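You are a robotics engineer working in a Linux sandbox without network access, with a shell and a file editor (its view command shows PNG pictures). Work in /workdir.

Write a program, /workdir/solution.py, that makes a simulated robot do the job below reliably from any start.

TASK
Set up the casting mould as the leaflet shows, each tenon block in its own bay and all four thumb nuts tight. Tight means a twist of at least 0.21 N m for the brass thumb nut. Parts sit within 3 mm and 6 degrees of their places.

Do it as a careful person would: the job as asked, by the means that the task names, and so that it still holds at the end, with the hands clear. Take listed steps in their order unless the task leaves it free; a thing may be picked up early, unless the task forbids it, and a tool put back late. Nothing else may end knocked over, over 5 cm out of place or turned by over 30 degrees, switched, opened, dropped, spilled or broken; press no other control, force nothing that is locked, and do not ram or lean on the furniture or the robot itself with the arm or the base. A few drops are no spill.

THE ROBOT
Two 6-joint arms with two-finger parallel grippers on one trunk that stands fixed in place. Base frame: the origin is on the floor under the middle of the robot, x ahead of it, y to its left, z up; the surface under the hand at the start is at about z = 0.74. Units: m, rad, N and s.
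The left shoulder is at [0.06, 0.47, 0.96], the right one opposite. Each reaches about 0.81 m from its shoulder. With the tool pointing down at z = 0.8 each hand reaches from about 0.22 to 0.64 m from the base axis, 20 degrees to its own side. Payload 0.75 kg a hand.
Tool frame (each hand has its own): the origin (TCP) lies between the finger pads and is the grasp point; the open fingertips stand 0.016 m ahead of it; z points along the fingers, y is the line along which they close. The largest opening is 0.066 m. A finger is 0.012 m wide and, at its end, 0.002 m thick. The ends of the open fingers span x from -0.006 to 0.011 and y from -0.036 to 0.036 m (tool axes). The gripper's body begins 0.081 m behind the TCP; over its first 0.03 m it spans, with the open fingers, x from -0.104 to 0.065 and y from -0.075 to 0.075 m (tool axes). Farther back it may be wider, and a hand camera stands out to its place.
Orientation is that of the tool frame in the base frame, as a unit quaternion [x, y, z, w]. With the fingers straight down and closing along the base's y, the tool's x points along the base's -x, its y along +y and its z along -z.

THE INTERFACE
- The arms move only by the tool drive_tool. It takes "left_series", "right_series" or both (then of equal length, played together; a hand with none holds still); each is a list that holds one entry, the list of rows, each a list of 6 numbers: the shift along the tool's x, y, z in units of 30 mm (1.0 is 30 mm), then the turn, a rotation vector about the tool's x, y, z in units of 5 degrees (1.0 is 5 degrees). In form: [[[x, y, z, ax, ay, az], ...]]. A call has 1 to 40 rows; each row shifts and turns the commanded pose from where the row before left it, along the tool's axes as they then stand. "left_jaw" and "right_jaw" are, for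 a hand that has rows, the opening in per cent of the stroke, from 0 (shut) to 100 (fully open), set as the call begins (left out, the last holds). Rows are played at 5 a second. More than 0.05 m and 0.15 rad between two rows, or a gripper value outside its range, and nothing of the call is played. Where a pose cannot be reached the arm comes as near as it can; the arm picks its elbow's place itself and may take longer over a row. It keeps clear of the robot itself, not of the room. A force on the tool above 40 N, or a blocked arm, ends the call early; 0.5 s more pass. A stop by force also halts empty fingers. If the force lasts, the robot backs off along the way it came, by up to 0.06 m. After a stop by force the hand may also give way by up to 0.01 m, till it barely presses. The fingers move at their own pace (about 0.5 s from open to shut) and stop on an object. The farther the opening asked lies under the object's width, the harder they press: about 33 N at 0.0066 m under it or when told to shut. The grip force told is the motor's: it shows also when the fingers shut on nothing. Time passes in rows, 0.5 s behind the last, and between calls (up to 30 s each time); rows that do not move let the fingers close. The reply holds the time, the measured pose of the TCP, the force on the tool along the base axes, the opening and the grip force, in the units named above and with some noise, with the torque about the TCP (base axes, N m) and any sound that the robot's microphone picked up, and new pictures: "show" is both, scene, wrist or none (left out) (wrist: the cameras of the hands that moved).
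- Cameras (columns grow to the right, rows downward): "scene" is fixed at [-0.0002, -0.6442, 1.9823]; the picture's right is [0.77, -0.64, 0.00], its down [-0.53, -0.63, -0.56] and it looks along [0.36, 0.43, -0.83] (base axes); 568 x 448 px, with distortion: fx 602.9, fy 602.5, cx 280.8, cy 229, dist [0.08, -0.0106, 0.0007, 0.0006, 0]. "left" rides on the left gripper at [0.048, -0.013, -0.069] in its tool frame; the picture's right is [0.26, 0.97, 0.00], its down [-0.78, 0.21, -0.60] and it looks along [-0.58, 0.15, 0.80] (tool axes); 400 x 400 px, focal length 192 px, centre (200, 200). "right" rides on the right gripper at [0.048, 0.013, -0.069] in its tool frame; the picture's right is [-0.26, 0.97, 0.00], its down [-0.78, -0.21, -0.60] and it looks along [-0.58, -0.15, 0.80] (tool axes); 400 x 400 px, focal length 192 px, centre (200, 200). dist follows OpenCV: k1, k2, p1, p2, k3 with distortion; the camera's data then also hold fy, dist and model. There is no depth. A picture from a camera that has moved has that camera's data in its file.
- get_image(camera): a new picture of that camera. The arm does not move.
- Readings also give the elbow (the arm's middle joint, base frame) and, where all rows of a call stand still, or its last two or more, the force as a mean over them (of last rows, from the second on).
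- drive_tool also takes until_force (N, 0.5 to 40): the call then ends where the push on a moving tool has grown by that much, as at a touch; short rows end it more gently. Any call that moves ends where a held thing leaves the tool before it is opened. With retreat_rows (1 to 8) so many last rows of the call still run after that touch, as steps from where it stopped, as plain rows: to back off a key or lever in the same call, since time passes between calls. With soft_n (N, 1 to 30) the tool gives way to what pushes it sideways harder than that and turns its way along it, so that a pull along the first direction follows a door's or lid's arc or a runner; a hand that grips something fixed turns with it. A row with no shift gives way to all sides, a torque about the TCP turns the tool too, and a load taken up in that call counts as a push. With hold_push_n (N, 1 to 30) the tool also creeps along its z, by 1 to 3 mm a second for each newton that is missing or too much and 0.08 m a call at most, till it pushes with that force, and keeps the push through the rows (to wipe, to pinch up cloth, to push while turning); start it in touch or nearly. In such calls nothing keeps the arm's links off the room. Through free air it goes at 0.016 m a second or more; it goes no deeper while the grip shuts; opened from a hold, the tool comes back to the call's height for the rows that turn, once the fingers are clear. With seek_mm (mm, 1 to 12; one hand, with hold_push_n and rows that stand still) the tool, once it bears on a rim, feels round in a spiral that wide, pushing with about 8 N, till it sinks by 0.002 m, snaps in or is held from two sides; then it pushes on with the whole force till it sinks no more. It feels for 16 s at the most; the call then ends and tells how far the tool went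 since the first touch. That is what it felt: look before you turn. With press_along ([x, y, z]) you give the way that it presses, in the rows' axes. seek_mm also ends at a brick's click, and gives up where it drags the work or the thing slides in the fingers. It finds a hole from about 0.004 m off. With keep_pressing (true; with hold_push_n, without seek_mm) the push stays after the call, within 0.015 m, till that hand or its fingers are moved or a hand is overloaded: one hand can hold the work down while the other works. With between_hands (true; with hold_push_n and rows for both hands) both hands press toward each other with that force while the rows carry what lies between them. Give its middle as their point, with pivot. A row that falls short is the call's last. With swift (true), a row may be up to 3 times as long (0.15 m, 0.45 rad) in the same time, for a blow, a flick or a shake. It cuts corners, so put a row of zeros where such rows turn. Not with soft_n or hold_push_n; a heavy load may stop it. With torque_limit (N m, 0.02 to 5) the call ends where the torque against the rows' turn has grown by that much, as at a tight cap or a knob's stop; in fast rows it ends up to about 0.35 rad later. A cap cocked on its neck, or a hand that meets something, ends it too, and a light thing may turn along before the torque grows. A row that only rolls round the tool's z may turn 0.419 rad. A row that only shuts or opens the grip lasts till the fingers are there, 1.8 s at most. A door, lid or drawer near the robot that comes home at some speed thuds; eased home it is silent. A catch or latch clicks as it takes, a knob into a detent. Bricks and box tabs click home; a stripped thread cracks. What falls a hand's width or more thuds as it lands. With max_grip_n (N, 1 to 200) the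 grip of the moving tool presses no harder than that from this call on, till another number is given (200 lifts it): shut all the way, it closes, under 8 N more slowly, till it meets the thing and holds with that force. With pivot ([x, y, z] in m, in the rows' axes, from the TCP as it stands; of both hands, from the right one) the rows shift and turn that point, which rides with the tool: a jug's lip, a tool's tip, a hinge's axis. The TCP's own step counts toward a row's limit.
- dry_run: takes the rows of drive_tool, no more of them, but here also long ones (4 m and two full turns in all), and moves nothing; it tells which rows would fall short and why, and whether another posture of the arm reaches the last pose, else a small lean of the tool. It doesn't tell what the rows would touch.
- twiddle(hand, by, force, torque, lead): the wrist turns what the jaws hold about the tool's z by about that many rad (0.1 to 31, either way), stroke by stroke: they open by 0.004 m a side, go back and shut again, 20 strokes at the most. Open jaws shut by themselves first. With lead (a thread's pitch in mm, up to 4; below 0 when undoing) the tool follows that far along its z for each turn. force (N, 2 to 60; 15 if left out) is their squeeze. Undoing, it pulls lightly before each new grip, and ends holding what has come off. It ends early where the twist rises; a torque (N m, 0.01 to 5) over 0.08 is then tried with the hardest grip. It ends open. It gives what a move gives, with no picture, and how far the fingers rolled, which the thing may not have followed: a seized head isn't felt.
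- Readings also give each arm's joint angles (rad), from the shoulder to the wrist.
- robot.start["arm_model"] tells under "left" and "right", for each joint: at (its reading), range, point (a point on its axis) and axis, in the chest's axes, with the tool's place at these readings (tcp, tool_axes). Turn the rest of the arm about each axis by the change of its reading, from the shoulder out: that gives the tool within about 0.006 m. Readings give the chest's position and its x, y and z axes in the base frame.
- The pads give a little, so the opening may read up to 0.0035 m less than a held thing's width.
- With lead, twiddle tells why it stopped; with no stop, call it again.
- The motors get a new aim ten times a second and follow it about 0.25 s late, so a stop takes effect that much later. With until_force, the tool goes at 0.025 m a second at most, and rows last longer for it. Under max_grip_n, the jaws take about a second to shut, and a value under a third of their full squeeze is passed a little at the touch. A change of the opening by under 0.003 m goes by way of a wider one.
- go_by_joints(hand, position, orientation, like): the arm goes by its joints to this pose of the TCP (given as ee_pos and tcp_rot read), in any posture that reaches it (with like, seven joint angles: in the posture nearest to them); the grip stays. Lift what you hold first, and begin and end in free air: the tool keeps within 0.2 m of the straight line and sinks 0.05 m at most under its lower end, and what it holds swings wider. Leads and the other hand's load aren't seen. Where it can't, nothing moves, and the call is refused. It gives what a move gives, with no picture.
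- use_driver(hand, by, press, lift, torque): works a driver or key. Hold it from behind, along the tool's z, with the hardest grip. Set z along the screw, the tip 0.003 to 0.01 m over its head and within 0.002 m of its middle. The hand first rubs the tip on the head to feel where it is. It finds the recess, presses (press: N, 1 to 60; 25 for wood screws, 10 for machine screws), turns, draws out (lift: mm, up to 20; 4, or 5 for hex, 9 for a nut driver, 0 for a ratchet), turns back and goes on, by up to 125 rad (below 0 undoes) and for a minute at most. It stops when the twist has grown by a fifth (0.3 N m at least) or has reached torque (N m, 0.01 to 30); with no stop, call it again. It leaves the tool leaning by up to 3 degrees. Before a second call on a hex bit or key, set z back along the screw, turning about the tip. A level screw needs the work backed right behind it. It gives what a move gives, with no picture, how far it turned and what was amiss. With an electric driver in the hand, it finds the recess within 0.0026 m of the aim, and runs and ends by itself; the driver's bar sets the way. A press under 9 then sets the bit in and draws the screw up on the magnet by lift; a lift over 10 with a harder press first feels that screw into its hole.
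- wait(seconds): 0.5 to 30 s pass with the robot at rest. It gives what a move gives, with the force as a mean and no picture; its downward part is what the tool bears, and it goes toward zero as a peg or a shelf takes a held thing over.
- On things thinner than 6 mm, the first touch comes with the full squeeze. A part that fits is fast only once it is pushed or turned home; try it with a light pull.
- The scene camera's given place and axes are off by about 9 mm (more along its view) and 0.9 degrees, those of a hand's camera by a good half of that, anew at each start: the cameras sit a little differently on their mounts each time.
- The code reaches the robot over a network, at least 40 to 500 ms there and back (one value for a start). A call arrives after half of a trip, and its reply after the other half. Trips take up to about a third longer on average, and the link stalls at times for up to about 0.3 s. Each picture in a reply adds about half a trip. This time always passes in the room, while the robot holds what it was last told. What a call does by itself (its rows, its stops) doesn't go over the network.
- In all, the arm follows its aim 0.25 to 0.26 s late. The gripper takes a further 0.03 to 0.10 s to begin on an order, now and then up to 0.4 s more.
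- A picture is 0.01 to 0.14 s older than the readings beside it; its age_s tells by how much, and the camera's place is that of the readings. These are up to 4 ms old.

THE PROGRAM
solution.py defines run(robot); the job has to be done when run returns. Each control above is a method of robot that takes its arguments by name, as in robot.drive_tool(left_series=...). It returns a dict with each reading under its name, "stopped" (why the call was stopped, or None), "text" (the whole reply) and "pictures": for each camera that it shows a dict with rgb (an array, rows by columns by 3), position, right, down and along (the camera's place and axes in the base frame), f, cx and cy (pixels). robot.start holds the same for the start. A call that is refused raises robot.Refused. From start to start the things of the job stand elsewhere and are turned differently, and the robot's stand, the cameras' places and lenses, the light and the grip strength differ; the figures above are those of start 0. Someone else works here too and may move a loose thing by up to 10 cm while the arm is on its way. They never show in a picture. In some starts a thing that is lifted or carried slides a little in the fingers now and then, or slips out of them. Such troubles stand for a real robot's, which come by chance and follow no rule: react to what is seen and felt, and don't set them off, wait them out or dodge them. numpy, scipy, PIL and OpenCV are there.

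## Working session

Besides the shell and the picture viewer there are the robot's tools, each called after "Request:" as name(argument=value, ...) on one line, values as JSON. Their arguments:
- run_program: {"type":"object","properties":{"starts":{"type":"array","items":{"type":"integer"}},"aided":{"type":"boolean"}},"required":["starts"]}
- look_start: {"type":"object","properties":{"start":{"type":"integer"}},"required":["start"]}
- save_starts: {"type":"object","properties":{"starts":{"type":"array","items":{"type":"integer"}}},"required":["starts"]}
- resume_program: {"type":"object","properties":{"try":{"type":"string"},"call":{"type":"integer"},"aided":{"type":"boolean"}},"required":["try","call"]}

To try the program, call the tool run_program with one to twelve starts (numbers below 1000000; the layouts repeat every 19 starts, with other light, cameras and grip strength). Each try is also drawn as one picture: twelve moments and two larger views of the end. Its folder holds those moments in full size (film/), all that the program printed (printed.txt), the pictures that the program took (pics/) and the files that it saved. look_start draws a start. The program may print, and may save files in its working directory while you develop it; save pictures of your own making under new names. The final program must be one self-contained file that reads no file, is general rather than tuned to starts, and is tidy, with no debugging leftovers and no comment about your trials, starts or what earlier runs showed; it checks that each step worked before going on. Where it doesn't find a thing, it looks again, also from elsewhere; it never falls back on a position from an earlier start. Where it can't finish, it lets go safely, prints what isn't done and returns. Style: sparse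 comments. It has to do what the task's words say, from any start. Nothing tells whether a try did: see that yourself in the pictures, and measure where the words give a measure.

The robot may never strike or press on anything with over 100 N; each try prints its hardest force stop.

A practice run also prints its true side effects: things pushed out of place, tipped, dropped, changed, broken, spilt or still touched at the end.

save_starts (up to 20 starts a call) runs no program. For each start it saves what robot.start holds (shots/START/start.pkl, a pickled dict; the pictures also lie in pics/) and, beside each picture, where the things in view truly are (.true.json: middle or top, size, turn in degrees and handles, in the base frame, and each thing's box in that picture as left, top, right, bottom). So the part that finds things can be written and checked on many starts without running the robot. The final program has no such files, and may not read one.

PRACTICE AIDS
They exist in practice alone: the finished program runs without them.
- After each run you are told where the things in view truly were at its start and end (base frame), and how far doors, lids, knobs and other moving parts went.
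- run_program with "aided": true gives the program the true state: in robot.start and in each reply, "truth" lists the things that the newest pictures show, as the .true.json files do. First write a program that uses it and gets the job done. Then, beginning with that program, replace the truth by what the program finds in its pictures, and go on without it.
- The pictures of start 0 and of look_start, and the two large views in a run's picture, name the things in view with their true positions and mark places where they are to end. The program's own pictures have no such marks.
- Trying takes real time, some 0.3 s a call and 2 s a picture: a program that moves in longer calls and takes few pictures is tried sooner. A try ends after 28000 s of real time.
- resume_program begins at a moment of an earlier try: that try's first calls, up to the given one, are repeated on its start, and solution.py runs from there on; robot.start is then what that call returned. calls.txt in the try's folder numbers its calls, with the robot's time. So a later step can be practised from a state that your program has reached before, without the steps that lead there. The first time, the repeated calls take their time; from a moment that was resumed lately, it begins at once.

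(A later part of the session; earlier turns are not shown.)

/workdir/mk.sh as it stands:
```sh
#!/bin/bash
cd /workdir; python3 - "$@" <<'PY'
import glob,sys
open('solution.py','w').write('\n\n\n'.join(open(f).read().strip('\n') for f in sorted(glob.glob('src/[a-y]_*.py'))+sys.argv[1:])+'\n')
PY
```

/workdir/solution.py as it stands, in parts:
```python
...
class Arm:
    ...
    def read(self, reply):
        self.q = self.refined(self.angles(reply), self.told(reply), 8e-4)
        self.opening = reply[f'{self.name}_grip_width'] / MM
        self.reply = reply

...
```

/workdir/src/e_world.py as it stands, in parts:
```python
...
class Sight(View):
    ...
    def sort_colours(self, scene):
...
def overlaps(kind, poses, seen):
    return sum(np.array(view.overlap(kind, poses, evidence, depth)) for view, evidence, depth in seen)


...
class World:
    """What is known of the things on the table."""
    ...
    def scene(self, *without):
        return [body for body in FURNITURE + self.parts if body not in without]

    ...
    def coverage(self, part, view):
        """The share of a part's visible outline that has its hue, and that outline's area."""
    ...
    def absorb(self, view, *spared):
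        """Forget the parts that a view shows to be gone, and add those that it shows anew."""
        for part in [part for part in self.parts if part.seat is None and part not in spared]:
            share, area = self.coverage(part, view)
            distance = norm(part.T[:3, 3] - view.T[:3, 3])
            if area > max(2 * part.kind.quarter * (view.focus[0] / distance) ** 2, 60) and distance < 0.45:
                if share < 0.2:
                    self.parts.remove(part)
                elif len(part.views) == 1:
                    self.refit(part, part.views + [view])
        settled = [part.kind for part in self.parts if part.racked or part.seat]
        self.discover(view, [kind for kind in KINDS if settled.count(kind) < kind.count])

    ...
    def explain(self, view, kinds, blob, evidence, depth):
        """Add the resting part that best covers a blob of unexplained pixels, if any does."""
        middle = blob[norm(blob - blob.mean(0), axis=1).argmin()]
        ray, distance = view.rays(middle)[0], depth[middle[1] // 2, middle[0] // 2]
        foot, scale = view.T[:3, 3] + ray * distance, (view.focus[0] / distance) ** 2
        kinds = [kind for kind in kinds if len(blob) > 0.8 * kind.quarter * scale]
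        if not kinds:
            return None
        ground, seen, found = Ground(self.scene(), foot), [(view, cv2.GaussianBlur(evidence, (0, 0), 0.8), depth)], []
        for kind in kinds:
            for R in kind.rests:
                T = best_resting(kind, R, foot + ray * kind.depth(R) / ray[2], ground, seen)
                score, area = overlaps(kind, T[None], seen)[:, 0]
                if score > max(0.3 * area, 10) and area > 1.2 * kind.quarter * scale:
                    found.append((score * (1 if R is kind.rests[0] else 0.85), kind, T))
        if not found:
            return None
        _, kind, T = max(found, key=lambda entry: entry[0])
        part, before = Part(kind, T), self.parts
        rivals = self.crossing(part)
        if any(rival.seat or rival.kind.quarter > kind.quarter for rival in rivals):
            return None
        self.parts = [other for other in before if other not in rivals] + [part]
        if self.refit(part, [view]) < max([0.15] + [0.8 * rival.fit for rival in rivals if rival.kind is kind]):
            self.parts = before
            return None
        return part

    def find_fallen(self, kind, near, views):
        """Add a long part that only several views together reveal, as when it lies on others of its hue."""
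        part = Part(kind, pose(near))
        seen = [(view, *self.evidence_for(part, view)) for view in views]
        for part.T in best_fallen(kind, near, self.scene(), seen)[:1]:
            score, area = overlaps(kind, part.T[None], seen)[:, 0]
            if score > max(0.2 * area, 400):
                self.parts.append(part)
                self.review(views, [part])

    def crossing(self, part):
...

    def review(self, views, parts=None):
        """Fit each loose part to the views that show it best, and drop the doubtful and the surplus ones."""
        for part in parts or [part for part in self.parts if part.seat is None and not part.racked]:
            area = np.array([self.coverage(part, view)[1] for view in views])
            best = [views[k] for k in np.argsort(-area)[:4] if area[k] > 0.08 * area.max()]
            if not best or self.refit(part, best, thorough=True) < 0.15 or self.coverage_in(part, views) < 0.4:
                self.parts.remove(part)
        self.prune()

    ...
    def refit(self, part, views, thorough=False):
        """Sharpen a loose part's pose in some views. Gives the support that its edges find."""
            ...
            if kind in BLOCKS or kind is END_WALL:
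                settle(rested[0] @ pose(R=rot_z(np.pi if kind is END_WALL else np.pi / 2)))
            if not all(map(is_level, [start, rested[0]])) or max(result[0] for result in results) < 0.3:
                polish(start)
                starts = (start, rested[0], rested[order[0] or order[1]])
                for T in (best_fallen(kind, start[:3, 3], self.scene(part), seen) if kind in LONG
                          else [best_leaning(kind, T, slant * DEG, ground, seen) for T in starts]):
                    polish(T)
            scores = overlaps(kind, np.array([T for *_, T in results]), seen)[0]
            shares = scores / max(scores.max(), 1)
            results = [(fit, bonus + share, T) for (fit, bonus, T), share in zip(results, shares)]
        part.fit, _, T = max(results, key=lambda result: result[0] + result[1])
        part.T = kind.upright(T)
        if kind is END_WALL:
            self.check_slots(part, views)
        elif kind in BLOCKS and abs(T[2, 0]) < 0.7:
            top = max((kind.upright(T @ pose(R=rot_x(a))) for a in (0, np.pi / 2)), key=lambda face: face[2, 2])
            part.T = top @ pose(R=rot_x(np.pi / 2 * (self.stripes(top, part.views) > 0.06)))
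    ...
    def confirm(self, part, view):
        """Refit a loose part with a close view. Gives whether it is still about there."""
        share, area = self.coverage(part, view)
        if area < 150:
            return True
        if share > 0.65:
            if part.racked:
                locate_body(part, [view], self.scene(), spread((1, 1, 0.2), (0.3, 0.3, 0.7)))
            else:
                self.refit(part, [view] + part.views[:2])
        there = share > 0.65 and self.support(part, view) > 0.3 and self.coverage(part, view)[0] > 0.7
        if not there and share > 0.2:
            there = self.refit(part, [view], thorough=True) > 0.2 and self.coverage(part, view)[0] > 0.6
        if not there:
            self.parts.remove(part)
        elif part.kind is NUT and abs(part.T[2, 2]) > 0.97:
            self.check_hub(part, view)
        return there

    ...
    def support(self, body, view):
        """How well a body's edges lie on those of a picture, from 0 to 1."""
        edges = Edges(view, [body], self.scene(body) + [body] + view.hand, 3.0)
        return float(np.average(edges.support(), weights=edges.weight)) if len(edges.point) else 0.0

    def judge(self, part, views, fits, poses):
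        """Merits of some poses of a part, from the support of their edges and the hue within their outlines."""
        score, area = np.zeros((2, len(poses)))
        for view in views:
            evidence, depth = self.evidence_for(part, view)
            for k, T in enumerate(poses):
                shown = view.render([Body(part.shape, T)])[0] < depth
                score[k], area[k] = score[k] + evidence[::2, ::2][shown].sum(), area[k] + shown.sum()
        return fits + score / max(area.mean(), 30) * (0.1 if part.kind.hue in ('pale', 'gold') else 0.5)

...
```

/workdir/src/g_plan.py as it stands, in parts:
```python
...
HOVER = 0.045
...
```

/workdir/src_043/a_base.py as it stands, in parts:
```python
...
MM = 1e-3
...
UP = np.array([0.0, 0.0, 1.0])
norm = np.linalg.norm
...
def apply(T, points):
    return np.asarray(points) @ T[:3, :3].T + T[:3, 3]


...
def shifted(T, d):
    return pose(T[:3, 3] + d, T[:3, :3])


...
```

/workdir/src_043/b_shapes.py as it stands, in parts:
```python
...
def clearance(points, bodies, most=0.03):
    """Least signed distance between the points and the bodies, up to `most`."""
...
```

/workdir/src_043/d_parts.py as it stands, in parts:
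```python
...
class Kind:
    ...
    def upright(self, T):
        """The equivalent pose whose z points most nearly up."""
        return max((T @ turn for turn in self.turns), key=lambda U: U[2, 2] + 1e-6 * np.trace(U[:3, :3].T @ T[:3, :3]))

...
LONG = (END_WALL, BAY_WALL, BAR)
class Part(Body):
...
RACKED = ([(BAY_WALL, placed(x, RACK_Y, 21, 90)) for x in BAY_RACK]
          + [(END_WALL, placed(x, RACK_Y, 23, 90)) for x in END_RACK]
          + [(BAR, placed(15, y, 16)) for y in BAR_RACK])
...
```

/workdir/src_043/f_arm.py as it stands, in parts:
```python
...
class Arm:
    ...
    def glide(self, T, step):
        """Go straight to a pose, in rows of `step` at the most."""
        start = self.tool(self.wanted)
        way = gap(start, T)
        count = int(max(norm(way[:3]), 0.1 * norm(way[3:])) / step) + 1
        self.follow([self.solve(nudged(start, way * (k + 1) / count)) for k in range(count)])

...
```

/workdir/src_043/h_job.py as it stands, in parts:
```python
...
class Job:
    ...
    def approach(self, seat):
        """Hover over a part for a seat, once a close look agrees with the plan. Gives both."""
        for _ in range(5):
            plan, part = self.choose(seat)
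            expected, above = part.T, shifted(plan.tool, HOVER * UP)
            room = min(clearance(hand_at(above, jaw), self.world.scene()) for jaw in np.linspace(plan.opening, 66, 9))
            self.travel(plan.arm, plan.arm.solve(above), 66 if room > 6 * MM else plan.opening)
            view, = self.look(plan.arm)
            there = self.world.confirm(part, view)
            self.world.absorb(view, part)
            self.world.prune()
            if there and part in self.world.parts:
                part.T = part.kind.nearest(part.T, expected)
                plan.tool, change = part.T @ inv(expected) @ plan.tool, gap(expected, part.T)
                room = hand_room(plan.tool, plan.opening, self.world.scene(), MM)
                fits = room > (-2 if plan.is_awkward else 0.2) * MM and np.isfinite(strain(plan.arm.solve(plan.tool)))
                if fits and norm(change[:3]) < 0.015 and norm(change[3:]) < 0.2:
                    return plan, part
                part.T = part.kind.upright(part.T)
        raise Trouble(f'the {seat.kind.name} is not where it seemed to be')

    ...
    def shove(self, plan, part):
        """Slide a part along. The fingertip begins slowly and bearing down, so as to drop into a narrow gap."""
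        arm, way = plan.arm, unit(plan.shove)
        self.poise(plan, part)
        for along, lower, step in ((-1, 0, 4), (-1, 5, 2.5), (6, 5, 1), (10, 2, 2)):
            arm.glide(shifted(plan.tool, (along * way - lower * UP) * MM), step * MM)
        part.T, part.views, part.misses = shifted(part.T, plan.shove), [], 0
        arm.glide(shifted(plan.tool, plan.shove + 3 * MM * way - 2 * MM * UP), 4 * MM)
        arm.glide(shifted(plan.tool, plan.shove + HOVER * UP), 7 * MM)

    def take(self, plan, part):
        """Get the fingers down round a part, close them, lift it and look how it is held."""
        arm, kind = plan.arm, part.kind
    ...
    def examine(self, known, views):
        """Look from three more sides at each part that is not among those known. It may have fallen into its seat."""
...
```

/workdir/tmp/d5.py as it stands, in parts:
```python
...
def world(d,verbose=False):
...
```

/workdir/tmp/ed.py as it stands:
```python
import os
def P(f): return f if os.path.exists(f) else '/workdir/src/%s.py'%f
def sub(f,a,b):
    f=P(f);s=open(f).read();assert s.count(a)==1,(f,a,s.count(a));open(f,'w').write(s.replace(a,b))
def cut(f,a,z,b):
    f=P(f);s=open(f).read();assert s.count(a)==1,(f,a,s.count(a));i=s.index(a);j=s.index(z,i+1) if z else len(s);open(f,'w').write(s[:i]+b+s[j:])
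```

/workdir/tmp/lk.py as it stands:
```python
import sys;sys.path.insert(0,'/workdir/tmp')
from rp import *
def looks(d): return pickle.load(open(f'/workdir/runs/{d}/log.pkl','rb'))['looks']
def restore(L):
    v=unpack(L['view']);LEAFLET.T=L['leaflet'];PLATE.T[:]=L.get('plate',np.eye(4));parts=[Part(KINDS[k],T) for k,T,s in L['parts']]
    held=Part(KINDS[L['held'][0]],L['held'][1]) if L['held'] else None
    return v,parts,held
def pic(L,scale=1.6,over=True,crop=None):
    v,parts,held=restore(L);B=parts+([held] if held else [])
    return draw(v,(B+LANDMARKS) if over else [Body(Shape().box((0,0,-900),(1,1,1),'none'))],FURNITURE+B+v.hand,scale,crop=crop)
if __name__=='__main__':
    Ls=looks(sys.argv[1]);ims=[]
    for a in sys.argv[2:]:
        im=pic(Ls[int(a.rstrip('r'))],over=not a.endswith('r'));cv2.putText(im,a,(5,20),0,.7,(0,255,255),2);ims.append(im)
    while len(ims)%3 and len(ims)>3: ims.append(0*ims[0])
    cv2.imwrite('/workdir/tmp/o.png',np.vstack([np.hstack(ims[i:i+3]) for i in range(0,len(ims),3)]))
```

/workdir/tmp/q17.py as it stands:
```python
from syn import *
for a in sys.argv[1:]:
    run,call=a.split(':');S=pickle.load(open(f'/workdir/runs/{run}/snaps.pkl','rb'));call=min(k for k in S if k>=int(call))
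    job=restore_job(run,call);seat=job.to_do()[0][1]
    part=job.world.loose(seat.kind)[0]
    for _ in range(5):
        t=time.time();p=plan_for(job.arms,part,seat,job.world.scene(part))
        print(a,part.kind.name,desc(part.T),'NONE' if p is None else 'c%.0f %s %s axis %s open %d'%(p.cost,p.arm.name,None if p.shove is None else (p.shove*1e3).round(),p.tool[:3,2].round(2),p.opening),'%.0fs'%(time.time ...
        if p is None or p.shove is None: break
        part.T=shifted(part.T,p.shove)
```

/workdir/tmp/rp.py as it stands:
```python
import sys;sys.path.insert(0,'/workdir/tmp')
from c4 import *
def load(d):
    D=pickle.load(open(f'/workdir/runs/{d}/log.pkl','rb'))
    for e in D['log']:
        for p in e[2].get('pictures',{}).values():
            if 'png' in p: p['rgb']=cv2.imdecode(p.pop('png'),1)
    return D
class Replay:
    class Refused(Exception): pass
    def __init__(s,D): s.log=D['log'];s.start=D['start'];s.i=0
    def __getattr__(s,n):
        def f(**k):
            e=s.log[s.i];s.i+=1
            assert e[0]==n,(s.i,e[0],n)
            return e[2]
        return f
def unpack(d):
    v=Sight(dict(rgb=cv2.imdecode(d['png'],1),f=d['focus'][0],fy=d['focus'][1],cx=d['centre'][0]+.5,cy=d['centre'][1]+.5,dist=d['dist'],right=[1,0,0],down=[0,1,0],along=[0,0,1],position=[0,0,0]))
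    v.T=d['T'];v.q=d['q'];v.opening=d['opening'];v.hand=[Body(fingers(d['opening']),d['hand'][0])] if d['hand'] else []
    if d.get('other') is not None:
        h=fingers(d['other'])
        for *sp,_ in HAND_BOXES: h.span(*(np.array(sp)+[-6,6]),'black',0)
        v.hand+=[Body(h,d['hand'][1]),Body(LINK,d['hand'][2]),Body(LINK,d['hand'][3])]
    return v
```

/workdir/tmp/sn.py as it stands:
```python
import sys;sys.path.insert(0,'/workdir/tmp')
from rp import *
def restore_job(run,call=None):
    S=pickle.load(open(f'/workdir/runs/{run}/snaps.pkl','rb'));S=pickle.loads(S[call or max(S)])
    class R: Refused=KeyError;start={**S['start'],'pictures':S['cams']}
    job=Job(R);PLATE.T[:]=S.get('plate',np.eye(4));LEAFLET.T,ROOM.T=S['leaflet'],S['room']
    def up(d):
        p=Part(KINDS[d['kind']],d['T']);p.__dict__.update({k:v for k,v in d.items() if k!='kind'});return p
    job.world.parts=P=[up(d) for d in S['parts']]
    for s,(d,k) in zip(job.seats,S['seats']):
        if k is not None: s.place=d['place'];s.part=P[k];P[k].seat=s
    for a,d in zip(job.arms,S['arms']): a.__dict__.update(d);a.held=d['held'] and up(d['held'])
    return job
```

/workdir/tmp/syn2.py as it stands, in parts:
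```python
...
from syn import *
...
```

View /workdir/tmp/o.png

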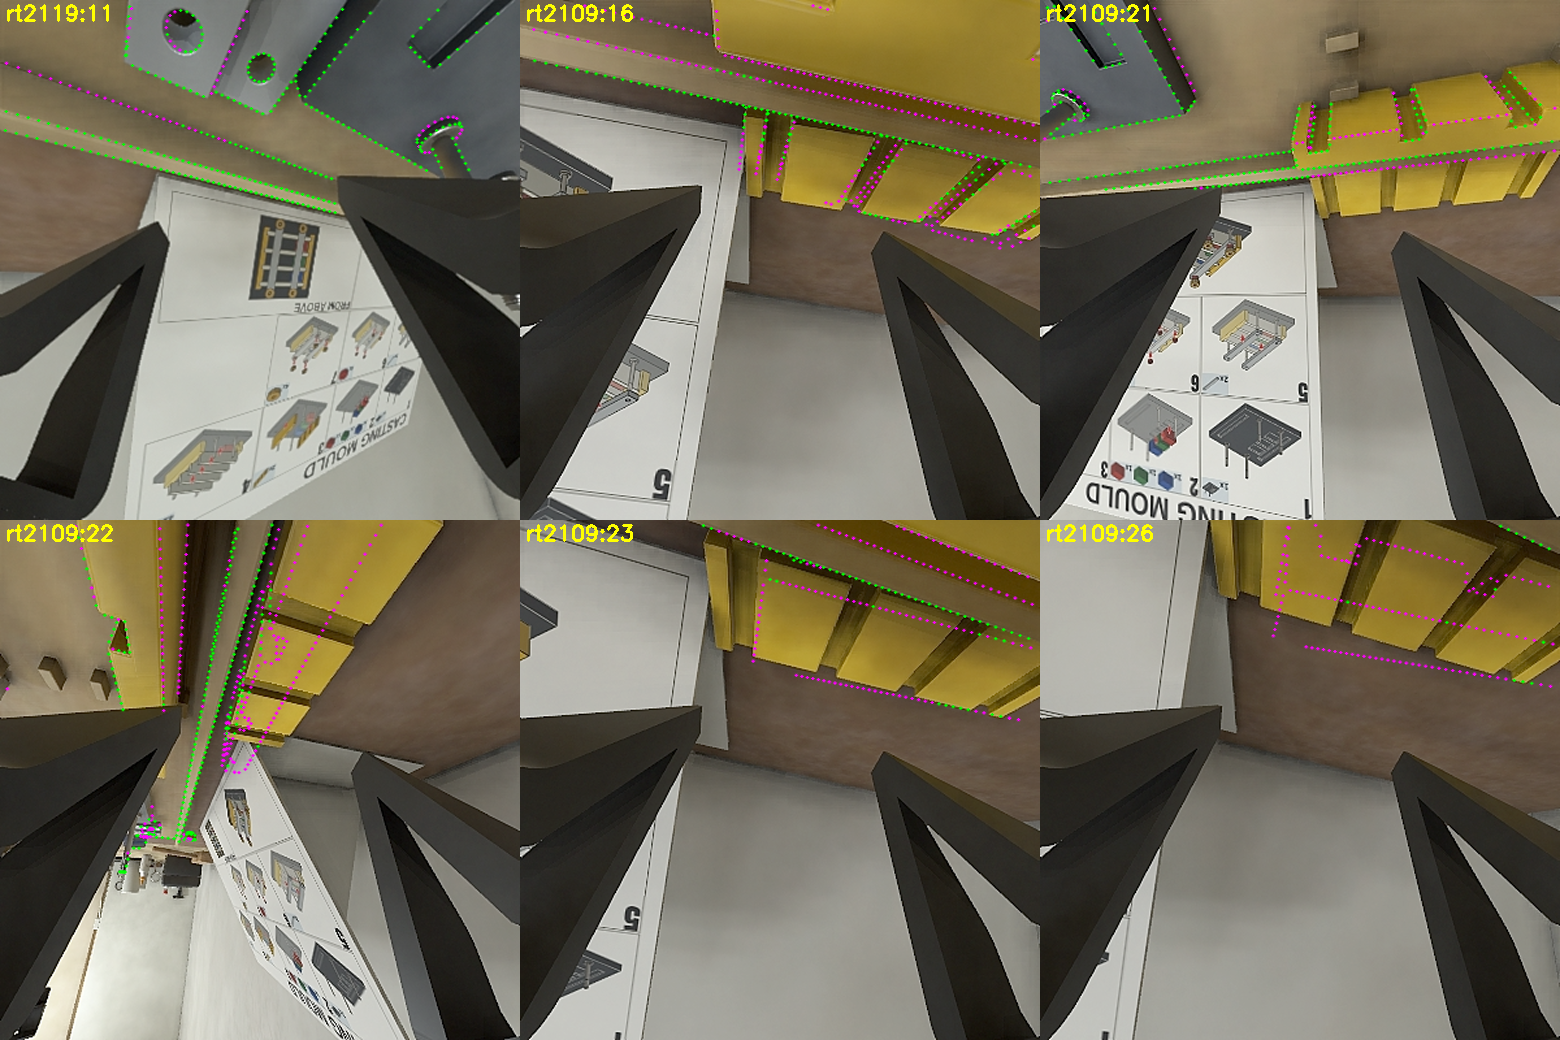

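```bash
cd /workdir/tmp; export OPENBLAS_NUM_THREADS=1; cat > q18.py <<'E'
from lk import *
import glob,multiprocessing as mp
def one(run):
    out=[]
    for n,L in enumerate(looks(run)):
        if L['held']: continue
        v,parts,_=restore(L);W=World();W.parts=parts;v.sort_colours(W.scene())
        for kind,T in RACKED:
            p=next((p for p in parts if p.kind is kind and norm(p.T[:3,3]-T[:3,3])<.004),None);there=p is not None
            if p is None:
                if any(clearance(apply(T,kind.skin),[q])<.01 for q in parts): continue
                p=Part(kind,T.copy())
            share,area=W.coverage(p,v);d=norm(p.T[:3,3]-v.T[:3,3])
            if area>max(2*kind.quarter*(v.focus[0]/d)**2,60) and d<.45 and (share<.65 or not there): out.append((there,kind.name,share,W.support(p,v),run,n))
    return out
if __name__=='__main__':
    runs=['044_start2109','044_start2119','044_start2112','043_start2092','043_start2100','043_start2094','043_start2097','043_start2099']
    with mp.Pool(2) as P: O=sum(P.map(one,runs,1),[])
    for there in (True,False):
        for lo,hi in ((0,.2),(.2,.65),(.65,1.1)):
            s=[o[3] for o in O if o[0]==there and lo<=o[2]<hi]
            if s: print(there,lo,hi,len(s),np.percentile(s,[0,10,50,90,99,100]).round(2))
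    print([(o[1][:3],round(o[2],2),round(o[3],2),o[4][-4:],o[5]) for o in O if o[0] and o[2]<.25][:20])
E
timeout 250 python3 q18.py
```

```text
True 0 0.2 3 [0.41 0.43 0.5  0.66 0.7  0.7 ]
True 0.2 0.65 47 [0.07 0.18 0.44 0.56 0.72 0.73]
False 0 0.2 487 [0.   0.   0.01 0.06 0.13 0.42]
False 0.2 0.65 10 [0.01 0.01 0.02 0.11 0.12 0.12]
False 0.65 1.1 6 [0.03 0.05 0.15 0.54 0.62 0.63]
[('bay', np.float64(0.22), 0.53, '2109', 25), ('bay', np.float64(0.2), 0.7, '2092', 53), ('bay', np.float64(0.22), 0.07, '2092', 85), ('bay', np.float64(0.23), 0.29, '2092', 101), ('bay', np.float64(0.18), 0.5, '2094', 44), ('bay', np.float64(0.17), 0.41, '2097', 35)]
```

```bash
cd /workdir/tmp; export OPENBLAS_NUM_THREADS=1; python3 - <<'E'
from ed import *
sub('e_world','''                if share < 0.2:
''','''                if share < 0.2 and not self.is_outlined(part, view):
''')
sub('e_world','''        if not there and share > 0.2:
            there = self.refit(part, [view], thorough=True) > 0.2 and self.coverage(part, view)[0] > 0.6
''','''        if not there and (share > 0.2 or self.is_outlined(part, view)):
            fit = self.refit(part, [view], thorough=True)
            there = fit > 0.2 and (self.coverage(part, view)[0] > 0.6 or self.is_outlined(part, view))
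''')
sub('e_world','''    def judge(self''','''    def is_outlined(self, part, view):
        """Whether a pale part, which loses its hue in the shade, shows by its edges."""
        return part.kind.hue == 'pale' and self.support(part, view) > 0.38

    def judge(self''')
sub('e_world','''            scores = overlaps(kind, np.array([T for *_, T in results]), seen)[0]
''','''            least = 0.4 * max(fit for fit, *_ in results) if kind in LONG else -1
            results = [result for result in results if result[0] >= least]
            scores = overlaps(kind, np.array([T for *_, T in results]), seen)[0]
''')
sub('e_world','''        if self.refit(part, [view]) < max([0.15] + [0.8 * rival.fit for rival in rivals if rival.kind is kind]):
''','''        least = max([0.15] + [0.8 * rival.fit for rival in rivals if rival.kind is kind or rival.racked])
        if self.refit(part, [view]) < least:
''')
sub('e_world','''                self.review(views, [part])
''','''                self.review(views, [part], 0.22)
''')
sub('e_world','def review(self, views, parts=None):','def review(self, views, parts=None, least=0.15):')
sub('e_world','self.refit(part, best, thorough=True) < 0.15 or','self.refit(part, best, thorough=True) < least or')
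sub('h_job','''                if fits and norm(change[:3]) < 0.015 and norm(change[3:]) < 0.2:
                    return plan, part
                part.T = part.kind.upright(part.T)
''','''                moved = norm(change[:3]) > 0.015 or norm(change[3:]) > 0.2
                if fits and not moved:
                    return plan, part
                part.T = part.kind.upright(part.T)
                if moved and part.kind in LONG:
                    self.examine(self.world.scene(part), [view])
''')
sub('h_job','''        arm.glide(shifted(plan.tool, plan.shove + HOVER * UP), 7 * MM)
''','''        arm.glide(shifted(plan.tool, plan.shove + HOVER * UP), 7 * MM)
        if part.kind in LONG:
            self.examine(self.world.scene(part), [])
''')
E
grep -n "def support" -A8 ../src/c_vision.py; grep -n "def locate_body" -A32 ../src/c_vision.py; cat syn3.py; cd ..; ./mk.sh; cd tmp; (timeout 100 python3 q17.py 044_start2109:82 > a.txt) & timeout 100 python3 q17.py 044_start2109:64; wait; cat a.txt
```

```text
172:    def support(self):
173-        """How well each point lies on an edge of the picture, from 0 to 1."""
174-        self.search(3)
175-        return (self.score * np.exp(-0.5 * (self.offset / self.slack / 0.8) ** 2)).max(1, initial=0)
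176-
177-
178-def solve_edges(J, offset, score, weight, mean, cov, widely, starts=3):
179-    """The step that lays the model's edges on the picture's: step, information, mean support."""
180-    root = np.linalg.cholesky(cov)
--
185:    def support(x, sigma):
186-        return score * np.exp(-0.5 * ((offset - (K @ x)[:, None]) / sigma) ** 2)
187-
188-    guesses, blur = [np.zeros(len(mean))], min(size, 1.6)
189-    if size > 2.0 and widely:
190-        blur = max(1.5, size / 7)
191-        cells = np.arange(-48, 48.1, 0.75)
192-        table = (score[..., None] * np.exp(-0.5 * ((offset[..., None] - cells) / blur) ** 2)).max(1) * weight[:, None]
193-        some = np.arange(len(K))[::max(1, len(K) // 400)]
255:def locate_body(body, views, scene, cov):
256-    """Refine body.T against its edges in the views. Gives its covariance and the support."""
257-    start, now = body.T.copy(), cov
258-    for attempt in range(5):
259-        found = [Edges(view, [body], scene + view.hand, 3.0) for view in views]
260-        J = np.vstack([edges.jacobian(body.T[:3, 3]) for edges in found])
261-        if len(J) < 8:
262-            body.T = start
263-            return cov, 0.0
264-        reach = min(search_reach(J, now), 24)
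265-        found = [edges.search(reach) for edges in found]
266-        offset, score, weight, slack = (np.concatenate([getattr(edges, name) for edges in found])
267-                                        for name in ('offset', 'score', 'weight', 'slack'))
268-        step, info, fit = solve_edges(J / slack, offset / slack, score, weight, gap(body.T, start), cov, attempt == 0)
269-        body.T = nudged(body.T, step)
270-        moved = np.std(J @ step)
271-        now = cov * min(1.0, (1.2 + 0.2 * moved) ** 2 / np.mean(((J @ cov) * J).sum(1)))
272-        if moved < 0.3:
273-            break
274-    return np.linalg.inv(np.linalg.inv(cov) + info), float(np.average(fit, weights=weight))
275-
276-
# perception only
from syn import *
def one(i):
    job,lost=prepare(i);kind=lost.kind;seated=[s for s in job.seats if s.part];t=time.time();bad=[]
    try: job.recover()
    except Trouble as e: bad.append(str(e))
    un=[s for s in seated if not s.part]
    if un: bad.append('UNSEATED'+str([s.kind.name[:3] for s in un]))
    P=[p for p in job.world.parts if p.kind is kind and not p.racked and not p.seat]
    p=min(P,key=lambda p:err(kind,p.T,lost.T),default=None);e=err(kind,p.T,lost.T) if p else 999
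    if e>4: bad.append('e%.0f %s f%.2f'%(e,desc(p.T),p.fit) if p else 'UNKNOWN')
    ghosts=[q for q in job.world.parts if q is not p and min([norm(r.T[:3,3]-q.T[:3,3]) for r in E['true'] if q.kind is r.kind],default=1)>.01]
    if ghosts: bad.append('GHOST'+str([q.kind.name[:3] for q in ghosts]))
    miss=[k.name[:3] for k in job.world.missing() if k is not kind or p]
    if miss: bad.append('MISSING%s'%miss)
    if E['room']<-MM: bad.append('HIT%.0f'%(E['room']/MM))
    if len(sys.argv)==2 and ':' not in sys.argv[1]:
        cv2.imwrite('/workdir/tmp/o.png',mont([draw(v,P or [TRAY],job.world.scene()+v.hand,1.1) for v in E['views'][:6]],3))
    return '%d %s %s: looks%d %.0fs %s'%(i,kind.name[:5],desc(lost.T),len(E['views']),time.time()-t,' '.join(bad)),bool(bad)
if __name__=='__main__':
    import multiprocessing as mp
    ids=[j for a in sys.argv[1:] for j in (range(*map(int,a.split(':'))) if ':' in a else [int(a)])];n=0
    with mp.Pool(2) as p:
        for s,b in p.imap(one,ids):
            if b: print(s,flush=True);n+=b
    print('bad',n,'of',len(ids))Traceback (most recent call last):
  File "/workdir/tmp/q17.py", line 3, in <module>
    run,call=a.split(':');S=pickle.load(open(f'/workdir/runs/{run}/snaps.pkl','rb'));call=min(k for k in S if k>=int(call))
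                                                                                          ~~~^^^^^^^^^^^^^^^^^^^^^^^^^^^^^^
ValueError: min() iterable argument is empty
Traceback (most recent call last):
  File "/workdir/tmp/q17.py", line 3, in <module>
    run,call=a.split(':');S=pickle.load(open(f'/workdir/runs/{run}/snaps.pkl','rb'));call=min(k for k in S if k>=int(call))
                                                                                          ~~~^^^^^^^^^^^^^^^^^^^^^^^^^^^^^^
ValueError: min() iterable argument is empty
```

```bash
cd /workdir/tmp; export OPENBLAS_NUM_THREADS=1; timeout 200 python3 syn3.py 0:24; cd ..; awk 'length>120' solution.py; python3 -m pyflakes solution.py 2>&1 | head; python3 -c "import solution"
```

```text
14 clamp [13, -115, 12] r89 p0: looks7 5s e26 [8, -113, 26] r41 p1 f0.33
bad 1 of 24
python3.13: No module named pyflakes
```

```bash
cd /workdir/tmp; export OPENBLAS_NUM_THREADS=1; timeout 150 python3 syn.py 14 5 30:38; cd ..; cp -r src src_045; ./mk.sh; tail -12 solution.py
```

```text
! 14 clamp [13, -115, 12] r89 p0: other c7 e19.2 looks8 30s OFF
  5 clamp [14, -124, 13] r29 p1: other c0 e0.3 looks8 7s 
                print(f'Not done: the {seat} is not tight.')
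            elif seat.kind is NUT:
                sign = f'{seat.twist:.2f} N m were read' if seat.twist >= TIGHT else 'the full grip turns it no more'
                print(f'The {seat} is tight: {sign}.')


def run(robot):
    job = Job(robot)
    if any(job.attempt(job.survey) for _ in range(3)):
        job.assemble()
    job.withdraw()
    job.report()
```

```bash
cd /workdir; export OPENBLAS_NUM_THREADS=1; pkill -f syn.py; python3 - <<'PY'
import glob
open('solution.py','w').write('\n\n\n'.join(open(f).read().strip('\n') for f in sorted(glob.glob('src_043/[a-y]_*.py')))+'\n')
PY
cd tmp; timeout 60 python3 syn3.py 14 14 14 30; cd ..; ./mk.sh; cd tmp; timeout 60 python3 syn3.py 14 14 14 30; timeout 45 python3 syn2.py 30
```

```text
14 clamp [13, -115, 12] r89 p0: looks7 6s e19 [13, -114, 20] r51 p2 f0.35
14 clamp [13, -115, 12] r89 p0: looks7 6s e19 [13, -114, 20] r51 p2 f0.35
14 clamp [13, -115, 12] r89 p0: looks7 5s e17 [9, -114, 19] r54 p1 f0.36
14 clamp [13, -115, 12] r89 p0: looks7 6s e19 [13, -114, 20] r51 p2 f0.35
14 clamp [13, -115, 12] r89 p0: looks7 5s e19 [13, -114, 20] r51 p2 f0.35
14 clamp [13, -115, 12] r89 p0: looks7 5s e17 [9, -114, 19] r54 p1 f0.36
```

```bash
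cd /workdir; ./mk.sh; md5sum solution.py; cp solution.py sol_045.py; cd tmp; export OPENBLAS_NUM_THREADS=1; (timeout 400 python3 -m cProfile -s cumtime syn2.py 30 2>&1 | head -30 | cut -c1-150 > prof30.txt) > /dev/null 2>&1 &
sleep 2
```

```text
7f39740fc842ae7b40d2407b9b83ea1c  solution.py
```

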